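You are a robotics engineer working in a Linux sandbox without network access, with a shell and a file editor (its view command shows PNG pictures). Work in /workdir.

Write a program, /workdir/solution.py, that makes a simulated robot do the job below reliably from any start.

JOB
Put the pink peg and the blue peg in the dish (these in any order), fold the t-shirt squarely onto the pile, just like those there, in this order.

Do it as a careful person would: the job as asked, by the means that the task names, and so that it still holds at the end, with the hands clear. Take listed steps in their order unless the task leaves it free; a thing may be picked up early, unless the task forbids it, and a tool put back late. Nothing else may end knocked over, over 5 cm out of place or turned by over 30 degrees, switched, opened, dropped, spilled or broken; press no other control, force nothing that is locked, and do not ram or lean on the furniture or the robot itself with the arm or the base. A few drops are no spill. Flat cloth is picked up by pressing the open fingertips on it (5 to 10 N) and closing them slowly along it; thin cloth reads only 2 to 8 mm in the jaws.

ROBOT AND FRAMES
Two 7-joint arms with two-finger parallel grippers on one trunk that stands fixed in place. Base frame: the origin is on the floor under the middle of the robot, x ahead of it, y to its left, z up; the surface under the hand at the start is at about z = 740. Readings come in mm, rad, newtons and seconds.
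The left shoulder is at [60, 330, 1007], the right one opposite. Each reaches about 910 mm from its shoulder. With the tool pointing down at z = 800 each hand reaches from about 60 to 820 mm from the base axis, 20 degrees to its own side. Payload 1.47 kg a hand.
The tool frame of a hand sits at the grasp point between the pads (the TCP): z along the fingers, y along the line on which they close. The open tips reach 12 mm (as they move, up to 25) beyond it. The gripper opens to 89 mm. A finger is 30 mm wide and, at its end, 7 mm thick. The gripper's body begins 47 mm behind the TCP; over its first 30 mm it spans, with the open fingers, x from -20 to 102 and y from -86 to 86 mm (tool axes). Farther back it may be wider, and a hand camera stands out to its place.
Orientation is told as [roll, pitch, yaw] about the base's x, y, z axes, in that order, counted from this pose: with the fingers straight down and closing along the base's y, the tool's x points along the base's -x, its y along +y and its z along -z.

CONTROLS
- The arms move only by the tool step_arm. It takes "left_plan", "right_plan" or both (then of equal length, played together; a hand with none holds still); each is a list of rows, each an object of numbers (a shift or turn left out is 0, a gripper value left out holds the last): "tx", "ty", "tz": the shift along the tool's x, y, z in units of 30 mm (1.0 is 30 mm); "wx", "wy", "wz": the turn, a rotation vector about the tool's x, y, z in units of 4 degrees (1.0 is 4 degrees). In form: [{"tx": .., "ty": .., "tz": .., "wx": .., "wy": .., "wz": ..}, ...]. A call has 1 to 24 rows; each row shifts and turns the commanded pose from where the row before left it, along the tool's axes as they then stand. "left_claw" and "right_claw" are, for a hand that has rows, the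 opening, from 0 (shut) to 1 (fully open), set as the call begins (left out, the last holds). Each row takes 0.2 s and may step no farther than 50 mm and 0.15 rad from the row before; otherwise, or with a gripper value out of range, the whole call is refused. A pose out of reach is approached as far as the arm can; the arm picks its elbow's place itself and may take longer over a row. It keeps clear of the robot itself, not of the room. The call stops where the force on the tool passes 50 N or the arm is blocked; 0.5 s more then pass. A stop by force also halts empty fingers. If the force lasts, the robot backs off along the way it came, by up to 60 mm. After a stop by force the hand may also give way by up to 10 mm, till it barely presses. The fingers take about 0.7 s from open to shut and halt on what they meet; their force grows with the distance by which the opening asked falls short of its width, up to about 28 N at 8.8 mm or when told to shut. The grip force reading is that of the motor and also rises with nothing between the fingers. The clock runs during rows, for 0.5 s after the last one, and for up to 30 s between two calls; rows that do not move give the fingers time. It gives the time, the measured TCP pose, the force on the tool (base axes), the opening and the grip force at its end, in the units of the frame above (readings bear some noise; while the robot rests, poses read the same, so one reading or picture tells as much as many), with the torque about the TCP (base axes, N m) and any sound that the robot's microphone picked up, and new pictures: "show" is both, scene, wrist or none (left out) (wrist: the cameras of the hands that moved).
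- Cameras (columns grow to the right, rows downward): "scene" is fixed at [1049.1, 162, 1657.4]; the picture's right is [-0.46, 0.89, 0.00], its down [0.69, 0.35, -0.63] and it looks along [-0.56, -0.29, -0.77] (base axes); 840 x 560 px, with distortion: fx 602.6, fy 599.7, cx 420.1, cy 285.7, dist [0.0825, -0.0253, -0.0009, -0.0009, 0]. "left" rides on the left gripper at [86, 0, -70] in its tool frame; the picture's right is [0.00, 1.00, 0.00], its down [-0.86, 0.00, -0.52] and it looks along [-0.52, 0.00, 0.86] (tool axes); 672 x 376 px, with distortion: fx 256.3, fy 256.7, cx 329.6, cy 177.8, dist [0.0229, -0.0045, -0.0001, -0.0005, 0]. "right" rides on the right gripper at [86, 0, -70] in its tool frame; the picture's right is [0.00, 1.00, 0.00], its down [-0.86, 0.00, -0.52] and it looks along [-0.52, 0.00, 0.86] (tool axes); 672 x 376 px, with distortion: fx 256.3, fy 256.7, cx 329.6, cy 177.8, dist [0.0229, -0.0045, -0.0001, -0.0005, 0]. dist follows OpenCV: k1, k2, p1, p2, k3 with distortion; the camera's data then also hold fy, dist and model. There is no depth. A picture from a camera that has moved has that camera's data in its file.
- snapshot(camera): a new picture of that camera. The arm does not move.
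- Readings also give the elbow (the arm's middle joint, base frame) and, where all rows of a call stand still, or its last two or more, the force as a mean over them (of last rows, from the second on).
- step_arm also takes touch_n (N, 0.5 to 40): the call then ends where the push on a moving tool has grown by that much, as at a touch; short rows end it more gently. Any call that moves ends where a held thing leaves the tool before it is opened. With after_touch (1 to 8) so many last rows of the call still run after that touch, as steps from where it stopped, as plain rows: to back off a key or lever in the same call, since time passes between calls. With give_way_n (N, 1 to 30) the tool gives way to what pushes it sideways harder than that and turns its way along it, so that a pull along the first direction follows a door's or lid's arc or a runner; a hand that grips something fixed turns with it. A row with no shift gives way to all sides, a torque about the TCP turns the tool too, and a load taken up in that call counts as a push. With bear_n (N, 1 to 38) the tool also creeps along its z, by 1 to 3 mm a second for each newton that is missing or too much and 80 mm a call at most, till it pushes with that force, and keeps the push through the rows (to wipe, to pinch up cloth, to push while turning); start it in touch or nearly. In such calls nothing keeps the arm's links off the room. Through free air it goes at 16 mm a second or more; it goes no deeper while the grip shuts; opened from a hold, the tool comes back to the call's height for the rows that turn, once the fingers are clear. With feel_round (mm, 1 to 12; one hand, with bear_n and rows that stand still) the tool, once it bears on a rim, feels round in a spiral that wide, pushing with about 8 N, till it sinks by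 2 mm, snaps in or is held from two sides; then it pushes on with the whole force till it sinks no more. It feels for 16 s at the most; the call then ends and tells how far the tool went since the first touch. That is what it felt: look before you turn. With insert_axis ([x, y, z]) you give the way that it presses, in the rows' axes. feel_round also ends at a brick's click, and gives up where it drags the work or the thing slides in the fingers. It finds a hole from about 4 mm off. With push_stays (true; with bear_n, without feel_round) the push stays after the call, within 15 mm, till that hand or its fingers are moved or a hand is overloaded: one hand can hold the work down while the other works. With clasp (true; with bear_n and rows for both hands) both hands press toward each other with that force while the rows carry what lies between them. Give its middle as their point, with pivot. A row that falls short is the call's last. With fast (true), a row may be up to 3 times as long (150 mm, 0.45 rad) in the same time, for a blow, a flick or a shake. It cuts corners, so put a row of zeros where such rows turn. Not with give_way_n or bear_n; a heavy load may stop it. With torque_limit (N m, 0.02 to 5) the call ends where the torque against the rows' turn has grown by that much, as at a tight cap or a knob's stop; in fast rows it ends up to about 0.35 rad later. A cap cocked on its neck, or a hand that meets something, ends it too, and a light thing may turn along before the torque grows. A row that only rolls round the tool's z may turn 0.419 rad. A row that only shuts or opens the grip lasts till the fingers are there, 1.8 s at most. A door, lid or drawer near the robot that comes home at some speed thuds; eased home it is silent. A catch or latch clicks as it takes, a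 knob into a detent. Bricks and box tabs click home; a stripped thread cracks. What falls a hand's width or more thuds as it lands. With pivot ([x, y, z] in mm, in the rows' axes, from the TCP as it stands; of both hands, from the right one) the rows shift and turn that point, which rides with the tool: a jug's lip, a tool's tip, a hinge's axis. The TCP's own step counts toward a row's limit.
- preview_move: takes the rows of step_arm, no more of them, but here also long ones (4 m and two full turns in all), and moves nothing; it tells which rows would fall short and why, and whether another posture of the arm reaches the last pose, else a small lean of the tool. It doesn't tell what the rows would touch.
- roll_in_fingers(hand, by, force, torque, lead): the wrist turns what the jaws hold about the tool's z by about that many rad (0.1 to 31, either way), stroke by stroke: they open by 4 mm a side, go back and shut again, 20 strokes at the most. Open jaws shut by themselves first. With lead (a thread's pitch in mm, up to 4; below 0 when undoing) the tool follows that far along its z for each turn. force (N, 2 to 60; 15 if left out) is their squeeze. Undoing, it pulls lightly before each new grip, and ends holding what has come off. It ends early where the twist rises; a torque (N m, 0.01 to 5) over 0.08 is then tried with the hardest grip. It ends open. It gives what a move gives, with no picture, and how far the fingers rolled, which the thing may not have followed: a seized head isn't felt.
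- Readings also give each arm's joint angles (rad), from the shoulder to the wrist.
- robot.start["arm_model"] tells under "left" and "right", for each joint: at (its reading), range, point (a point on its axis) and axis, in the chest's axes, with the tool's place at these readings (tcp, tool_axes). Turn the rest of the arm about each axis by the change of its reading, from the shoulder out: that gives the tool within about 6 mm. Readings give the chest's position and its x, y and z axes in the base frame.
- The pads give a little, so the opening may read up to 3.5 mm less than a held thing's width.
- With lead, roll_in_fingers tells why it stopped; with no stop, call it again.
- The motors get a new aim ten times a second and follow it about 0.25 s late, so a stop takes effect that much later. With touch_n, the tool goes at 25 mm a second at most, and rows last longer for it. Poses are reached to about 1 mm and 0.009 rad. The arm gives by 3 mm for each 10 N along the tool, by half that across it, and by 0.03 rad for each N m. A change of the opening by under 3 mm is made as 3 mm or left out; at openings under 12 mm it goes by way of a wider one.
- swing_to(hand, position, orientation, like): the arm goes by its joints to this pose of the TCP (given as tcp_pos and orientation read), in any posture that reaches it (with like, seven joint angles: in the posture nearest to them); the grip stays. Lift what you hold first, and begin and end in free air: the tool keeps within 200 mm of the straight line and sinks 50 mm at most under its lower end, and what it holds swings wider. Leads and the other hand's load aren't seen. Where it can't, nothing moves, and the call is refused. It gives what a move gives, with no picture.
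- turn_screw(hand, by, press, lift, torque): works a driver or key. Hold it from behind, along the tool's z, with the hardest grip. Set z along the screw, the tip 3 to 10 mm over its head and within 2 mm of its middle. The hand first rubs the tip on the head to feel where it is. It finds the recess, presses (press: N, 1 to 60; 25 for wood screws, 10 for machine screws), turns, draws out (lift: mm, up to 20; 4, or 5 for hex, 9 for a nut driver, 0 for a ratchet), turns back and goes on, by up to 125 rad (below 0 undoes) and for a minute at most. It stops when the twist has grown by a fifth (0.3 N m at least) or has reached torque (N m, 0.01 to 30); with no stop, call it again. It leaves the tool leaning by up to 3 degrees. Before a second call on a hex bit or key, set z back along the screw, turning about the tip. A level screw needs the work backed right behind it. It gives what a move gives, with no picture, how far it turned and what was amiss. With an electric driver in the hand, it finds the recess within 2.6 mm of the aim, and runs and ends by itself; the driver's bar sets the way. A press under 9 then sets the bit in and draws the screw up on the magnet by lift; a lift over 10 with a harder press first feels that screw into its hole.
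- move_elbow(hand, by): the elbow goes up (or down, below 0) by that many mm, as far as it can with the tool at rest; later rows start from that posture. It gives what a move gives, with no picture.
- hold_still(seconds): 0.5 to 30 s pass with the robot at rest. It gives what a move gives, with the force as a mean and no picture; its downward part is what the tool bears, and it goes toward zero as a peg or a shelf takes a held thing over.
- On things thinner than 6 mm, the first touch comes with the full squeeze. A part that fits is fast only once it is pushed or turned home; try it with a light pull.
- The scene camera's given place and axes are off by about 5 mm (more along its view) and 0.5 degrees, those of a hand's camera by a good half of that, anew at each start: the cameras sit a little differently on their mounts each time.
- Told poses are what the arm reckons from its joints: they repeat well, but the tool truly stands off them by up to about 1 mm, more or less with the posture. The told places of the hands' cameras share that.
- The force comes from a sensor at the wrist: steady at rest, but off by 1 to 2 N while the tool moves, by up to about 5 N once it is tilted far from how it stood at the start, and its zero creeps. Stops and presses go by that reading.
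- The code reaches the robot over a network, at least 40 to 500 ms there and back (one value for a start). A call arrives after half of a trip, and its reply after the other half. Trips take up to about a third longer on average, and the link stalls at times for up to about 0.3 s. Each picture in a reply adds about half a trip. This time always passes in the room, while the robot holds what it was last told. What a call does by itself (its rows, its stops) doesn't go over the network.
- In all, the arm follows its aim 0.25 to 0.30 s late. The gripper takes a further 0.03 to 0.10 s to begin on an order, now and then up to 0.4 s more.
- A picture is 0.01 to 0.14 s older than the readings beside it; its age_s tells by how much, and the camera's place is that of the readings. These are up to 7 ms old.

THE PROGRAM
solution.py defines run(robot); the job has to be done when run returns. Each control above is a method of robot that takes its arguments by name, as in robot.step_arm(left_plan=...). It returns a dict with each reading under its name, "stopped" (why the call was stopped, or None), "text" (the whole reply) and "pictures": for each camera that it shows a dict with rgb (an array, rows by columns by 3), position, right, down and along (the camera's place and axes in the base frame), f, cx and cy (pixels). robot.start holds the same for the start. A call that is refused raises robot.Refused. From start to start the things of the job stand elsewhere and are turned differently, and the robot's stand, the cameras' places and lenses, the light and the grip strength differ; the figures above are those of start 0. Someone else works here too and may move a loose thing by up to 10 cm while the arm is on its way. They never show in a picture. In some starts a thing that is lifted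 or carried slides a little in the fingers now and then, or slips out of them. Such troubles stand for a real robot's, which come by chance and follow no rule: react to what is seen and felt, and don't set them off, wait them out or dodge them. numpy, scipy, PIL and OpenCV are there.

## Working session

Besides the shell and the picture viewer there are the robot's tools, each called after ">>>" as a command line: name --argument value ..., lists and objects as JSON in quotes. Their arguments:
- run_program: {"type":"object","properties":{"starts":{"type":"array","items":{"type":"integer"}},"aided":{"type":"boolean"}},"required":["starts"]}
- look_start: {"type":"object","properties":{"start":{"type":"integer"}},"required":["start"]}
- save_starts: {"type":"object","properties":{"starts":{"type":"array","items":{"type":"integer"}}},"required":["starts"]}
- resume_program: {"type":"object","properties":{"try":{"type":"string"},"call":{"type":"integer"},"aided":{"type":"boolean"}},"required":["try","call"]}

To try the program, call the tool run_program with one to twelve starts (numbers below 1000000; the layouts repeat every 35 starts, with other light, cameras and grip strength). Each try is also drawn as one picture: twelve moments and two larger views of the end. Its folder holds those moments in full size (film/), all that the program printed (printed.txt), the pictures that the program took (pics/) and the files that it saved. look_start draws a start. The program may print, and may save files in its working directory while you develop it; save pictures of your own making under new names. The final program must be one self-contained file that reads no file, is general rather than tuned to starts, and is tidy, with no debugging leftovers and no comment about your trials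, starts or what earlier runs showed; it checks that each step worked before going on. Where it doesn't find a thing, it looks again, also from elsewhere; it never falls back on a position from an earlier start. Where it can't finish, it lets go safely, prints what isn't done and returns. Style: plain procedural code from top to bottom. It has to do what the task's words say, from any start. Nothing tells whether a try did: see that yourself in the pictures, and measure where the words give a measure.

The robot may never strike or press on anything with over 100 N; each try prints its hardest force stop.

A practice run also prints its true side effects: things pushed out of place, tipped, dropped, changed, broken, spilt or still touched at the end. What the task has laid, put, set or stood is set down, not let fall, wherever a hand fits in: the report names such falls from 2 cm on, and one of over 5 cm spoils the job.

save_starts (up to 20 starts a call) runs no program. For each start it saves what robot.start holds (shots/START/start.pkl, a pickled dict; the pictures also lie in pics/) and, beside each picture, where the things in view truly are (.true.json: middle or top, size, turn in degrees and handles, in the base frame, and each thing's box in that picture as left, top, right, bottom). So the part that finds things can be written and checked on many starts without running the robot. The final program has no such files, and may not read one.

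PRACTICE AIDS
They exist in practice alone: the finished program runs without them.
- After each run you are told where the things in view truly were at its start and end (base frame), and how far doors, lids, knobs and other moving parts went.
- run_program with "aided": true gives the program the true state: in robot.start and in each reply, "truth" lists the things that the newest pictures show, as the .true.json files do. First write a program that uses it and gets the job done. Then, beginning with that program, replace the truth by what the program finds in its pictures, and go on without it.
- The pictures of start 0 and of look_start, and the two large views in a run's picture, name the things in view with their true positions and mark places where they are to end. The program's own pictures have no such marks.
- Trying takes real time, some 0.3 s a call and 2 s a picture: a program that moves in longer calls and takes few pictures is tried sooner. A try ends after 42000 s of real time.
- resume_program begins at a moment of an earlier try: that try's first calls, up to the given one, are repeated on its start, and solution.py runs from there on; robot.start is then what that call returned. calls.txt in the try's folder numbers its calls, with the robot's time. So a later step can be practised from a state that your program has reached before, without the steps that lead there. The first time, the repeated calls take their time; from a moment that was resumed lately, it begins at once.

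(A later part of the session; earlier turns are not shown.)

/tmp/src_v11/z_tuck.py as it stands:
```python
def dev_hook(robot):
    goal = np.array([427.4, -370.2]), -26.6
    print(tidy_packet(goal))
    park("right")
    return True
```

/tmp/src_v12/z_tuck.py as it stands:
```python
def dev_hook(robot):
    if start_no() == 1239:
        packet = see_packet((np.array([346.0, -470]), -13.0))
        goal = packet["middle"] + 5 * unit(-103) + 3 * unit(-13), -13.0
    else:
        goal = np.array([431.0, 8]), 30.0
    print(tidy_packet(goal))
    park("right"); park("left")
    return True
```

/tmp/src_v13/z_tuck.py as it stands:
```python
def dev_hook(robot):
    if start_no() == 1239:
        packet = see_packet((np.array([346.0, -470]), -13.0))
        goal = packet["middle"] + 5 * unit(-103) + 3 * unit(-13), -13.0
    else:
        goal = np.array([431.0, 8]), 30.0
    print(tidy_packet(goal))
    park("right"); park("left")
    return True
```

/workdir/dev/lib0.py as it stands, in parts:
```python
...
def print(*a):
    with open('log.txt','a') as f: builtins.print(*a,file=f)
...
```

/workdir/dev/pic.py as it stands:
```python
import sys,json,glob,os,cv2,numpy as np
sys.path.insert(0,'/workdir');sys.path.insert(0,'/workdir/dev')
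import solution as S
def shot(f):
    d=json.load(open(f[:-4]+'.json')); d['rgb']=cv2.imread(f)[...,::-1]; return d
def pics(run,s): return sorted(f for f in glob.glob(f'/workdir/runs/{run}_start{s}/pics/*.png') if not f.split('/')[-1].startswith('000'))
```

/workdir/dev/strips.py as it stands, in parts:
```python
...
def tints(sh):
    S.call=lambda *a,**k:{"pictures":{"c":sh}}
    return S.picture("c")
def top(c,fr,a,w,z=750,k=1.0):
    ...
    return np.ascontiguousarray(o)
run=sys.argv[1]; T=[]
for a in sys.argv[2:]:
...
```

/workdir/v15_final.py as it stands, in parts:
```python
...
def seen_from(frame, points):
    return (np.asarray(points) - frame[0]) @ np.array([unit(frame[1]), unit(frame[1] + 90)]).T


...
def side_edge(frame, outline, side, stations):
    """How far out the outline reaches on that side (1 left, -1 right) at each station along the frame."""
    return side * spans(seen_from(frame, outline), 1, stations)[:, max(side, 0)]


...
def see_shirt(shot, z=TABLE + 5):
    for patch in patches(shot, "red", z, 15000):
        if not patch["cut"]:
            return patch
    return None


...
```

View /workdir/viz/a.jpg

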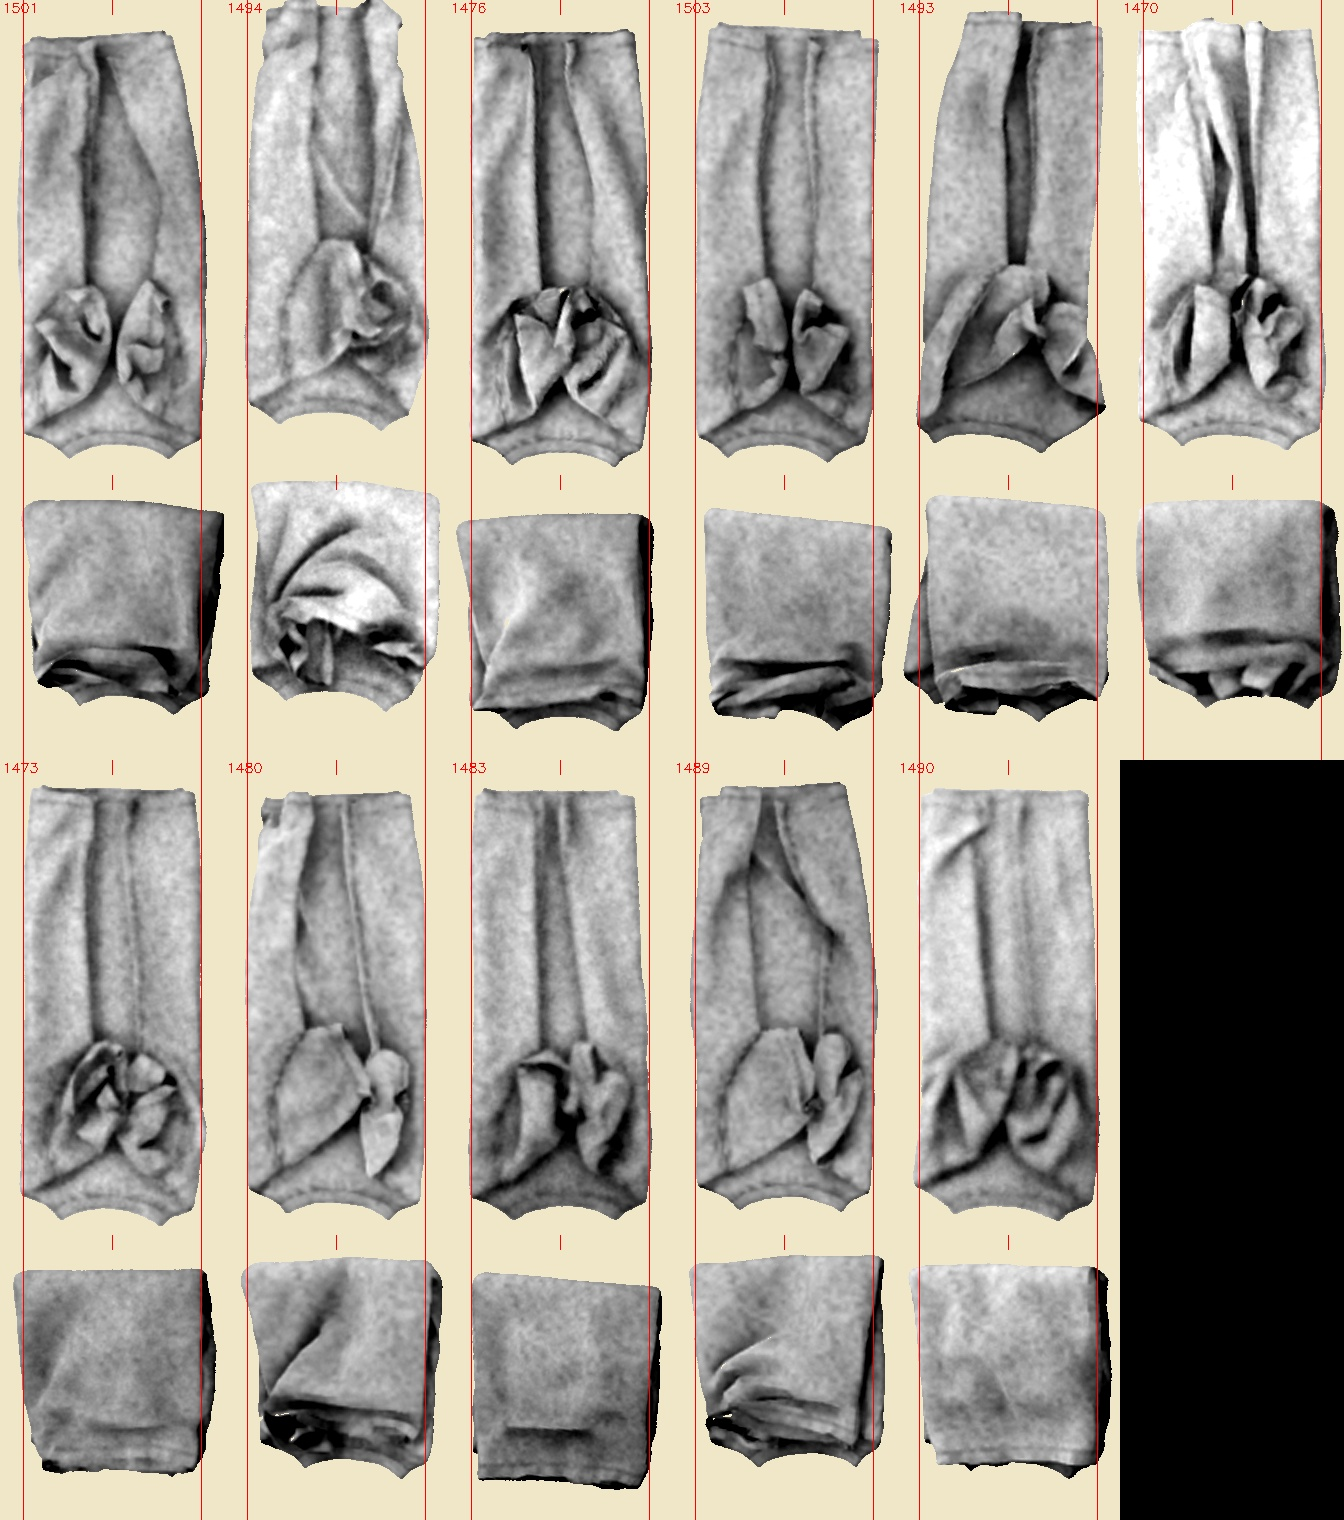

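```bash
cd /workdir && cat src/z_tuck.py; grep -l VARIANT runs/*/log.txt | while read f; do if grep -q BULGE $f; then echo "== $f"; grep -E "VARIANT|BULGE" $f | cut -c1-220; fi; done | tail -90; tail -32 runs/095_start1501/calls.txt | cut -c1-150; ls runs/095_start1501/pics | tail -12
```

```text
def shots(tag, cams=("left", "right")):
    for c in cams:
        cv2.imwrite(f"y_{tag}_{c}.png", call("snapshot", camera=c)["pictures"][c]["rgb"][..., ::-1])

def variant():
    lines = open("/workdir/queue.txt").read().strip().split("\n")
    open("/workdir/queue.txt", "w").write("\n".join(lines[1:]))
    note("VARIANT", lines[0])
    return eval("dict(%s)" % lines[0])

def pile_view(frame, name):
    shot = look(frame[0], 400)
    al, ac = np.meshgrid(np.arange(145, -145, -.6), np.arange(135, -135, -.6), indexing="ij")
    xy = frame[0] + al[..., None] * unit(frame[1]) + ac[..., None] * unit(frame[1] + 90)
    cells = ((xy - CORNER) / CELL).astype("f4")
    im = cv2.remap(np.nan_to_num(flatten(shot, shot["rgb"].astype("f4"), 792)), cells[..., 0], cells[..., 1], cv2.INTER_CUBIC)
    im = np.clip(im, 0, 255).astype("u1")[..., ::-1].copy()
    cv2.rectangle(im, (int(40.5 / .6), int(30.5 / .6)), (int(229.5 / .6), int(259.5 / .6)), (200, 200, 0), 1)
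    cv2.imwrite(name, im)
    return see_shirt(shot, PILE_TOP + 10)["outline"]

def dev_hook(robot):
    now["tag"] = "pile"
    v = variant()
    frame = {1459: (np.array([358.7, -349.3]), 11.3), 1424: pickle.load(open("/workdir/dev/state_1424.pkl", "rb"))[2]}[start_no()]
    outline = pile_view(frame, "z0.png") if v.get("first") else see_shirt(with_tints(dict(list(robot.start["pictures"].values())[0])), PILE_TOP + 10)["outline"]
    for k in range(v.get("n", 1)):
        bulge, place = worst_bulge(frame, outline)
        if bulge < 10: break
        side, line, rim = np.sign(place[1]), abs(place[1]), max(PILE_WIDTH / 2, abs(place[1]))
        env = dict(line=line, rim=rim, bulge=bulge, out=max(line + bulge, rim) + 35, a=place[0])
        route = [[*place_in(frame, along, side * across), PILE_TOP + up] for along, across, up in eval(v["route"], env)]
        push(nearer_hand(place_in(frame, place[0], side * (line + 130))), route, frame[1], v.get("slant", 25), v.get("open", 0))
        outline = pile_view(frame, "z%d.png" % (k + 1))
    worst_bulge(frame, outline)
    return True
VARIANT open=66
BULGE 8.6 1 [332.9, -312.2] 6.9 -1 [318.6, -475.0]
== runs/048_start1376/log.txt
VARIANT open=56,tin=12
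BULGE 9.4 1 [342.5, -312.2] 1.4 -1 [321.9, -483.9]
== runs/049_start1376/log.txt
VARIANT open=56,tin=12,step=45
BULGE 12.9 1 [347.7, -313.0] 1.7 -1 [326.0, -485.8]
== runs/050_start1244/log.txt
VARIANT open=44
BULGE 19.7 1 [360.1, -389.6] 23.3 -1 [436.1, -544.2]
== runs/051_start1244/log.txt
VARIANT open=58,tin=10
BULGE 24.0 1 [355.1, -398.8] 26.8 -1 [421.9, -537.2]
== runs/052_start1244/log.txt
VARIANT open=51,tucks=3
BULGE 25.3 1 [367.6, -390.6] 16.5 -1 [417.2, -550.0]
BULGE 25.3 1 [367.6, -390.6] 16.5 -1 [417.2, -550.0]
BULGE 10.4 1 [322.9, -407.3] 16.3 -1 [414.7, -550.9]
BULGE 10.4 1 [322.9, -407.3] 16.3 -1 [414.7, -550.9]
BULGE 10.4 1 [322.9, -407.3] 7.0 -1 [392.7, -562.7]
BULGE 10.4 1 [322.9, -407.3] 7.0 -1 [392.7, -562.7]
== runs/053_start1376/log.txt
VARIANT open=51
BULGE 22.4 1 [355.8, -321.8] 3.4 -1 [319.9, -484.0]
== runs/054_start1376/log.txt
VARIANT wait=1.5,tucks=2
BULGE 23.7 1 [346.9, -315.2] 3.1 -1 [338.3, -489.5]
BULGE 23.7 1 [346.9, -315.2] 3.1 -1 [338.3, -489.5]
BULGE 11.4 1 [325.7, -315.8] 2.4 -1 [323.8, -490.0]
BULGE 11.4 1 [325.7, -315.8] 2.4 -1 [323.8, -490.0]
== runs/055_start1376/log.txt
VARIANT wait=1.5,tucks=2,tuck="((line + bulge + 35, -10), (rim + 7, -10), (rim + 1, 6), (line - 10, 6))"
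BULGE 19.5 1 [356.6, -313.2] 1.3 -1 [326.9, -488.1]
BULGE 19.5 1 [356.6, -313.2] 1.3 -1 [326.9, -488.1]
BULGE 11.9 1 [336.0, -313.4] 2.7 -1 [339.4, -488.3]
BULGE 11.9 1 [336.0, -313.4] 2.7 -1 [339.4, -488.3]
== runs/056_start1300/log.txt
VARIANT tucks=1
BULGE 15.8 1 [426.5, -234.0] 6.8 -1 [452.0, -415.6]
BULGE 15.8 1 [426.5, -234.0] 6.8 -1 [452.0, -415.6]
BULGE 12.3 1 [447.3, -234.2] 5.5 -1 [442.2, -417.0]
== runs/057_start1300/log.txt
VARIANT tucks=2,tuck="((line + bulge + 35, -12), (rim + 7, -12), (rim + 1, 6), (line - 10, 6))"
BULGE 23.1 1 [419.9, -238.9] 5.2 -1 [434.8, -417.8]
BULGE 23.1 1 [419.9, -238.9] 5.2 -1 [434.8, -417.8]
BULGE 16.1 1 [450.6, -238.0] 5.5 -1 [434.8, -419.0]
BULGE 16.1 1 [450.6, -238.0] 5.5 -1 [434.8, -419.0]
BULGE 14.1 1 [419.2, -239.4] 5.6 -1 [429.9, -418.9]
== runs/058_start1300/log.txt
VARIANT tucks=2,ahead=12,tuck="((line + bulge + 35, -12), (rim + 7, -12), (rim + 1, 6), (line - 14, 6))"
BULGE 17.7 1 [421.0, -236.1] 4.9 -1 [435.0, -417.8]
BULGE 17.7 1 [421.0, -236.1] 4.9 -1 [435.0, -417.8]
BULGE 11.3 1 [405.3, -237.0] 5.0 -1 [444.8, -417.5]
BULGE 11.3 1 [405.3, -237.0] 5.0 -1 [444.8, -417.5]
== runs/059_start1300/log.txt
VARIANT tucks=2,ahead=12,slant=15,tuck="((line + bulge + 35, -12), (rim + 8, -12), (rim + 3, 5), (line - 14, 5))"
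BULGE 22.3 1 [422.3, -236.0] 6.1 -1 [458.5, -414.2]
BULGE 22.3 1 [422.3, -236.0] 6.1 -1 [458.5, -414.2]
BULGE 12.3 1 [407.6, -238.0] 4.7 -1 [449.8, -415.9]
BULGE 12.3 1 [407.6, -238.0] 4.7 -1 [449.8, -415.9]
== runs/060_start1244/log.txt
VARIANT tucks=3,ahead=12,tuck="((line + bulge + 35, -12), (rim + 7, -12), (rim + 1, 6), (line - 14, 6))"
BULGE 21.8 1 [382.6, -381.3] 28.1 -1 [434.0, -545.9]
BULGE 21.8 1 [382.6, -381.3] 28.1 -1 [434.0, -545.9]
BULGE 21.7 1 [380.4, -382.0] 17.8 -1 [434.2, -545.1]
BULGE 21.7 1 [380.4, -382.0] 17.8 -1 [434.2, -545.1]
BULGE 17.3 1 [352.2, -392.8] 17.7 -1 [435.0, -544.9]
BULGE 17.3 1 [352.2, -392.8] 17.7 -1 [435.0, -544.9]
BULGE 17.1 1 [349.8, -393.5] 13.3 -1 [429.9, -547.4]
== runs/090_start1424/log.txt
VARIANT first=1,route="[(a,out,-12),(a,rim+8,-12),(a,rim+2,6),(a,line-30,6)]",slant=45
BULGE 10.6 [72.7, 89.6] 25.9 [44.8, -87.9]
BULGE 10.2 [71.3, 91.7] 16.6 [50.0, -84.8]
== runs/091_start1424/log.txt
VARIANT route="[(a,out,-12),(a,rim+8,-12),(a,rim+2,6),(a,line-25,6)]",slant=25
BULGE 9.1 [72.7, 91.7] 25.9 [44.8, -87.9]
BULGE 10.6 [66.4, 91.6] 18.2 [35.6, -85.1]
== runs/092_start1424/log.txt
VARIANT route="[(a,116,30),(a,108,2),(a,62,2)]",slant=35
BULGE 10.6 [77.5, 89.6] 25.9 [44.8, -87.9]
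BULGE 12.4 [50.3, 126.6] 20.2 [40.3, -53.5]
== runs/093_start1424/log.txt
VARIANT route="[(a,out,-12),(a,rim+8,-12),(a,rim+2,0),(a,line-22,0)]",slant=35
BULGE 9.1 [72.7, 91.7] 25.9 [44.8, -87.9]
BULGE 11.3 [49.5, 115.9] 21.5 [43.3, -64.3]
== runs/094_start1424/log.txt
VARIANT route="[(a,out,-12),(a,rim+8,-12),(a,rim+2,4),(a,line-10,12),(a,line-35,16)]",slant=45
BULGE 9.1 [72.7, 91.7] 25.9 [44.8, -87.9]
BULGE 11.1 [71.6, 91.7] 21.2 [49.3, -83.7]
188 323.9 s step_arm
189 324.0 s snapshot
190 326.7 s swing_to
191 326.8 s snapshot
192 328.2 s swing_to
193 328.4 s snapshot
194 331.3 s swing_to
195 335.5 s swing_to
196 338.2 s step_arm
197 340.9 s step_arm
198 343.6 s step_arm
199 344.5 s step_arm
200 345.8 s step_arm
201 347.6 s step_arm
202 350.1 s step_arm
203 353.5 s step_arm
204 357.0 s step_arm
205 359.0 s step_arm
206 360.7 s step_arm
207 364.8 s swing_to
208 366.6 s swing_to
209 367.9 s step_arm
210 368.0 s snapshot
211 370.8 s swing_to
212 373.3 s swing_to
213 374.5 s step_arm
214 380.3 s step_arm
215 382.5 s step_arm
216 387.9 s swing_to
217 390.5 s swing_to
218 390.7 s snapshot
219 394.2 s swing_to
209_left.json
209_left.png
226_left.json
226_left.png
228_left.json
228_left.png
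230_left.json
230_left.png
249_left.json
249_left.png
258_left.json
258_left.png
```

```bash
cd /workdir && cat src/a_motion.py; ls -la --time-style=full-iso runs/09[0-4]*/solution.py runs/09[0-4]*/film.png runs/095_start1501/{solution.py,film.png}
```

```text
"""Puts both pegs in the dish, then spreads the t-shirt, folds it and lays it on the pile.

Lengths are in mm and angles in degrees, in the base frame. A pose is the vector
[x, y, z, heading, lean_x, lean_y]: the TCP, the direction in which the hand's camera
stands out, and how far the fingers lean away from straight down.
"""
import os, time, pickle  #dev
import cv2
import numpy as np
from scipy import stats
from scipy.spatial.transform import Rotation

BOTH = ("left", "right")
OTHER = {"left": "right", "right": "left"}
OUTWARD = {"left": 1, "right": -1}
UPRIGHT = {"left": 0.0, "right": 0.0}
SHOULDER = {"left": np.array([60.0, 330.0, 1007.0]), "right": np.array([60.0, -330.0, 1007.0])}
UPPER_ARM, FOREARM, WRIST_REACH = 297.7, 351.2, 624.0
TOOL_DOWN = np.diag([-1.0, 1.0, -1.0])
FULL_OPENING = 89.0

TABLE = 740.0
CLEAR = TABLE + 165                     # a hand passes over everything on the table at this height
NEAR_LIMIT = 265.0                      # no cloth is laid nearer to the robot
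CELL, CORNER, MAP_SIZE = 2.0, np.array([150.0, -1000.0]), (450, 1100)  # the grid of the table's maps

PILE_LENGTH, PILE_WIDTH, PILE_TOP = 229.0, 189.0, TABLE + 42
INSET = 9.0                             # how far inside its tip a sleeve is pinched
CREASE = 89.0                           # the side creases' distance from the middle line
HEM_GRIP, HEM_GOAL = 136.0, 5.0         # how far out a hem's corner is pinched unless it has tipped in, and is laid
FOLD_AT = 237.0                         # the cross fold's distance from the collar
GRIP_HALF, TOE = 46.0, 11.0             # half the hands' distance on the packet, and their lean toward each other
TOE_IN = 6.0                            # their further lean, which keeps the hanging flaps shut

PEG_GRIPS = [(35, 3), (35, 3), (26, 5), (26, 8), (35, 3)]  # opening and push; narrow ones fit beside the other peg
PACKET_GRIPS = [(44, 3.6), (52, 3.6), (52, 0.8)]           # opening, and the least thickness to be held

now = {}                                # the robot, its latest readings, and where the dish and the pegs were seen


def note(*a):  #dev
    with open("log.txt", "a") as f: print(*[np.round(x, 1).tolist() if isinstance(x, (np.ndarray, float)) else x for x in a], file=f)  #dev
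def start_no(): return int(os.getcwd().split("start")[-1].split("_")[0])  #dev
def V(): return start_no() // 35 % 2  #dev
def W(): return start_no() // 70 % 2  #dev
def true(name): return now["truth"].get(name, {})  #dev
# ---------------------------------------------------------------- geometry

def wrap(angle):
    return (angle + 180) % 360 - 180


def bearing(v):
    return float(np.degrees(np.arctan2(v[1], v[0])))


def unit(angle):
    return np.array([np.cos(np.radians(angle)), np.sin(np.radians(angle))])


def length(v):
    return float(np.linalg.norm(v))


def corner_angle(a, b, opposite):
    """A triangle's angle between its sides a and b, in rad."""
    return np.arccos((a ** 2 + b ** 2 - opposite ** 2) / (2 * a * b))


def tilt(lean):
    return Rotation.from_rotvec([lean[1], -lean[0], 0], degrees=True).as_matrix()


def tool_axes(heading, lean):
    return tilt(lean) @ Rotation.from_euler("z", heading - 180, degrees=True).as_matrix() @ TOOL_DOWN


def raised(pose, by):
    return pose + [0, 0, by, 0, 0, 0]


# ---------------------------------------------------------------- moving

def call(name, **arguments):
    """Calls one of the robot's controls and keeps its readings. A refusal counts as a stop."""
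    t0 = time.time()  #dev
    try:
        reply = getattr(now["robot"], name)(**arguments)
    except now["robot"].Refused as refusal:
        note("REFUSED", name, arguments.get("hand"), arguments.get("position"), str(refusal)[:200])  #dev
        return {"stopped": str(refusal)}
    if "left_tcp_pos" in reply:
        now["reading"] = reply
    now["n"] += 1  #dev
    for t in reply.get("truth") or []: now["truth"][t["name"]] = t  #dev
    r = now["reading"]  #dev
    note("#%d %s t=%.1f real=%.0f" % (now["n"], name[:4], r["t"], time.time() - t0), *[f"{h[0]} {np.round(pose_of(h)).astype(int).tolist()} F{r[h + '_wrist_force']} w{r[h + '_gripper_width']}" for h in SHOULDER if h + "_plan" in arguments], (reply.get("stopped") or "")[:100], "PIC" if reply.get("pictures") else "")  #dev
    return reply


def force_on(hand):
    return np.array(now["reading"][hand + "_wrist_force"], float)


def opening_of(hand):
    return now["reading"][hand + "_gripper_width"]


def pose_of(hand):
    """The measured pose, its heading unwound as the last joint stands."""
    reading = now["reading"]
    place = np.array(reading[hand + "_tcp_pos"], float)
    axes = Rotation.from_euler("xyz", reading[hand + "_orientation"]).as_matrix() @ TOOL_DOWN
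    slant = np.degrees(np.arccos(np.clip(-axes[2, 2], -1, 1)))
    lean = slant * unit(bearing(axes[:, 2]))
    heading = bearing((tilt(lean).T @ axes)[:, 0])
    wound = bearing(place - SHOULDER[hand]) + OUTWARD[hand] * np.degrees(reading[hand + "_joint angles"][6])
    return np.array([*place, wound + wrap(heading - wound), *lean])


def make_pose(hand, place, heading, lean):
    """A pose with that heading, or the nearest one that doesn't wind the last joint past its stop."""
    arm = bearing(np.asarray(place) - SHOULDER[hand])
    return np.array([*place, np.clip(heading, arm - 170, arm + 170), *lean], float)


def wrist_of(hand, pose):
    """The wrist's distance out from the shoulder and its height over it."""
    fingers = tilt(pose[4:]) @ [0, 0, -1]
    flange = pose[:3] - 247 * fingers - SHOULDER[hand]
    aside = flange - (flange @ fingers) * fingers
    wrist = flange - 76 * aside / length(aside)
    return length(wrist[:2]), wrist[2]


def overreach(hand, pose):
    """How far the wrist would be beyond the arm's reach (below 0: within it)."""
    return np.hypot(*wrist_of(hand, pose)) - WRIST_REACH


def cramp(hand, pose):
    """How much too close the wrist would come to the shoulder's axis (below 0: far enough)."""
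    out, up = wrist_of(hand, pose)
    return 165 + 0.3 * max(0.0, up) - out


def higher(hand, pose, by):
    """The pose raised, and leaning farther out where the arm would not reach it otherwise."""
    pose = raised(pose, by)
    while overreach(hand, pose) > 5 and length(pose[4:]) < 75:
        pose[4:] += 2 * unit(bearing(pose[:3] - SHOULDER[hand]))
    return pose


def plain_posture(hand, pose):
    """Joint angles for the pose with the elbow straight above the arm's line."""
    out, up = wrist_of(hand, pose)
    span = min(np.hypot(out, up), UPPER_ARM + FOREARM - 1)
    arm = bearing(pose[:3] - SHOULDER[hand])
    shoulder = np.arctan2(out, up) - 0.177 - corner_angle(UPPER_ARM, span, FOREARM)
    elbow = 3.542 - corner_angle(UPPER_ARM, FOREARM, span)
    wrist = np.pi - shoulder - elbow - np.radians(pose[4:] @ unit(arm))
    side = OUTWARD[hand]
    return [float(q) for q in (-side * np.radians(arm), shoulder, 0, elbow, 0, wrist, side * np.radians(pose[3] - arm))]


def tip_reach(opening):
    """How far the fingertips stand out beyond the TCP."""
    return float(np.interp(opening, [0, 18, 31, 45, 67, 89], [24.2, 25.1, 24.9, 23.6, 19.5, 12]))


def tips_at(hand, xy, z, heading, opening=0.0, level=False, toe=0.0):
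    """The most upright pose with the fingertips at xy, z.

    `level` keeps both tips equally high; `toe` leans the fingers away from the camera's side.
    """
    away = bearing(np.asarray(xy) - SHOULDER[hand][:2])
    if level:
        away = heading if abs(wrap(heading - away)) < 90 else heading + 180

    def leaning(slant):
        lean = slant * unit(away) - toe * unit(heading)
        place = np.array([*xy, z]) - tool_axes(heading, lean)[:, 2] * tip_reach(opening)
        return make_pose(hand, place + [0, 0, 10 * np.sin(np.radians(length(lean)))], heading, lean)

    if cramp(hand, leaning(0)) > 0:
        fault, slants = cramp, np.arange(0, -36, -2.5)
    else:
        fault, slants = overreach, np.arange(0, 56 if z < TABLE + 150 else 76, 2.5)
    return min(map(leaning, slants), key=lambda pose: max(0.0, fault(hand, pose)))


def jaw_heading(hand, xy, closing, near=None):
    """Of the two headings that close the jaws along `closing`, the one nearer to `near` or to the arm's line."""
    if near is None:
        near = bearing(np.asarray(xy) - SHOULDER[hand][:2])
    return near + wrap(2 * (closing + 90 - near)) / 2


def move(paths, step=45.0, opening=None, **options):
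    """Takes the hands through their poses together, in rows of at most `step`. True if they arrive."""
    paths = {hand: np.atleast_2d(path) for hand, path in paths.items()}
    stations = {hand: [pose_of(hand)] for hand in paths}
    for hand in paths:
        if force_on(hand)[2] > 2.5:
            stations[hand][0][2] -= 0.3 * force_on(hand)[2]  # rows begin at the aim, which lies below a pressing hand
    for goals in zip(*paths.values()):
        legs = [goal - stations[hand][-1] for hand, goal in zip(paths, goals)]
        count = max(max(length(leg[:3]) / step, (abs(leg[3]) + length(leg[4:])) / 7.8) for leg in legs)
        count = max(1, int(np.ceil(count)))
        for hand, leg in zip(paths, legs):
            begin = stations[hand][-1]
            stations[hand] += [begin + leg * k / count for k in range(1, count + 1)]
    rows = {hand: [] for hand in paths}
    for hand, poses in stations.items():
        for a, b in zip(poses, poses[1:]):
            axes = tool_axes(a[3], a[4:])
            turn = Rotation.from_matrix(axes.T @ tool_axes(b[3], b[4:])).as_rotvec(degrees=True)
            values = [*(axes.T @ (b[:3] - a[:3]) / 30), *(turn / 4)]
            rows[hand].append(dict(zip(("tx", "ty", "tz", "wx", "wy", "wz"), map(float, values))))
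    if opening is not None:
        options.update({hand + "_claw": min(1.0, opening / FULL_OPENING) for hand in paths})
    for first in range(0, len(rows[hand]), 24):
        reply = call("step_arm", **{hand + "_plan": rows[hand][first:first + 24] for hand in paths}, **options)
        if reply["stopped"]:
            return False
    for h in paths:  #dev
        if length(pose_of(h)[:3] - paths[h][-1][:3]) > 8: note("   SHORT", h, paths[h][-1], pose_of(h), now["reading"][h + "_joint angles"])  #dev
    return all(length(pose_of(hand)[:3] - paths[hand][-1][:3]) < 15 for hand in paths)


def set_jaws(hands, opening):
    call("step_arm", **{hand + "_plan": [{"tx": 0.0}] for hand in hands},
         **{hand + "_claw": opening / FULL_OPENING for hand in hands})


def lift(hands, by):
    move({hand: higher(hand, pose_of(hand), by) for hand in hands})


def feel_down(hand, lowest, force=3.0):
    """Lowers the hand till it touches, at most to the pose `lowest`."""
    move({hand: lowest}, step=5, touch_n=force)


def swing(hand, goal):
    """Takes an empty hand clear of the table and on to the pose, the arm ending in its plain posture.

    A hand that is hemmed in first draws back in a straight line toward its own side.
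    """
    if length(pose_of(hand) - goal) < 8:
        return True
    if pose_of(hand)[2] < CLEAR - 30:
        lift([hand], CLEAR - pose_of(hand)[2])
    orientation = Rotation.from_matrix(tool_axes(goal[3], goal[4:]) @ TOOL_DOWN).as_euler("xyz")
    for _ in range(4):
        if pose_of(hand)[2] >= CLEAR - 30 and not call(
                "swing_to", hand=hand, position=goal[:3].tolist(), orientation=orientation.tolist(),
                like=plain_posture(hand, goal))["stopped"]:
            return length(pose_of(hand)[:3] - goal[:3]) < 15
        back = np.array([450, 250 * OUTWARD[hand], CLEAR + 150]) - pose_of(hand)[:3]
        move({hand: pose_of(hand) + [*(back * min(1, 100 / length(back))), 0, 0, 0]})
    return False


def approach(hand, pose):
    """Brings an empty hand to stand above the pose."""
    return swing(hand, higher(hand, pose, max(0.0, CLEAR - pose[2])))


def park(hand):
    """Takes a hand out to its own side, away from the other hand and its camera's view."""
    side = OUTWARD[hand]
    swing(hand, make_pose(hand, [400, 680 * side, 1020], 45 * side, [0, 0]))


-rw-r--r-- 1 agent agent 1602082 1970-01-01 00:00:00.000000000 +0000 runs/090_start1424/film.png
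-rw-r--r-- 1 agent agent   57202 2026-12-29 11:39:24.147972020 +0000 runs/090_start1424/solution.py
-rw-r--r-- 1 agent agent  894068 1970-01-01 00:00:00.000000000 +0000 runs/091_start1424/film.png
-rw-r--r-- 1 agent agent   57202 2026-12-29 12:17:49.526283624 +0000 runs/091_start1424/solution.py
-rw-r--r-- 1 agent agent 1602448 1970-01-01 00:00:00.000000000 +0000 runs/092_start1424/film.png
-rw-r--r-- 1 agent agent   57202 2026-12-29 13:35:12.175832633 +0000 runs/092_start1424/solution.py
-rw-r--r-- 1 agent agent  897200 1970-01-01 00:00:00.000000000 +0000 runs/093_start1424/film.png
-rw-r--r-- 1 agent agent   57202 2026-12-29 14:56:55.533949838 +0000 runs/093_start1424/solution.py
-rw-r--r-- 1 agent agent 1039841 1970-01-01 00:00:00.000000000 +0000 runs/094_start1424/film.png
-rw-r--r-- 1 agent agent   57202 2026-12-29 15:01:29.089815465 +0000 runs/094_start1424/solution.py
-rw-r--r-- 1 agent agent 1626893 1970-01-01 00:00:00.000000000 +0000 runs/095_start1501/film.png
-rw-r--r-- 1 agent agent   51156 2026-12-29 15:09:40.045137383 +0000 runs/095_start1501/solution.py
```

```bash
cd /workdir && cat > dev/flats.py <<'EOF'
# flats.py run start:x:y:ang:gr:gl ... : sleeves of the flat shirt with the grips used
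import sys;sys.path.insert(0,'/workdir/dev')
src=open('/workdir/dev/strips.py').read().split("run=sys.argv[1]")[0]; exec(src)
run=sys.argv[1]; T=[]
for a in sys.argv[2:]:
    s,x,y,ang,ga,gc=a.split(':'); fr=(np.array([float(x),float(y)]),float(ang)); best=None
    for f in pics(run,s)[::-1]:
        c=tints(shot(f)); p=S.see_shirt(c,745)
        if p is None or c['position'][2]<1100 or np.hypot(*(p['middle']-fr[0]))>100: continue
        q=S.seen_from(fr,p['outline'])
        if np.ptp(q[:,0])>395 and S.side_edge(fr,p['outline'],-1,[-90])[0]>150: best=(c,p['outline']); break
    A=top(best[0],fr,(10,-230),240,745); 
    cv2.putText(A,s,(2,12),0,0.45,(0,0,255),1)
    cv2.circle(A,(int(240+float(gc)),int(10-float(ga))),3,(0,0,255),-1)
    cv2.line(A,(380,114),(480,114),(255,0,0),1)
    print(s,S.side_edge(fr,best[1],-1,np.arange(-130,-49,10)).astype(int),S.side_edge(fr,best[1],1,np.arange(-130,-49,10)).astype(int))
    T.append(A)
n=3
while len(T)%n: T.append(T[0]*0)
cv2.imwrite('/workdir/viz/a.jpg',np.vstack([np.hstack(T[i:i+n]) for i in range(0,len(T),n)]))
EOF
rm -f viz/a.jpg; python dev/flats.py 095 1501:493.7:373.3:-25.3:-116:188 1480:487.5:-66.5:0.7:-117:174 1483:550.5:25.6:9.7:-109.5:182 1489:488.2:-170.2:5.3:-100.6:177 1493:551.9:-17.3:17:-69:176 1494:507.4:-8.1:27.5:-105:195 1476:484.3:226.1:-14.1:-98:189 1503:512.3:78.9:16.6:-85:181 1473:487:-102.3:0.6:-104:180 1470:484:22.9:0.3:-88:186 1490:486.8:51.3:1.1:-90:193
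```

```text
1501 [192 197 196 191 182 175 171 174 168] [174 179 183 189 189 192 192 190 182]
1480 [181 184 184 180 178 178 178 178 178] [190 199 205 213 221 217 211 207 203]
1483 [188 190 192 191 190 188 184 181 177] [178 184 195 206 204 203 199 199 194]
1489 [176 179 184 185 184 183 179 176 171] [198 207 221 230 227 224 219 212 205]
1493 [200 197 186 182 177 179 184 184 173] [189 198 204 213 220 221 213 208 203]
1494 [199 200 203 203 198 189 181 179 172] [184 189 200 208 215 214 209 206 204]
1476 [187 190 194 198 196 193 191 189 186] [184 186 195 204 204 203 202 202 202]
1503 [177 180 183 188 189 189 187 184 183] [189 192 196 201 201 199 199 199 199]
1473 [184 186 188 188 186 184 184 185 183] [191 197 201 205 209 207 205 202 202]
1470 [184 186 190 192 194 192 188 184 182] [181 185 189 189 193 203 203 201 201]
1490 [184 191 195 199 201 199 193 186 182] [179 186 192 194 198 200 198 197 199]
```

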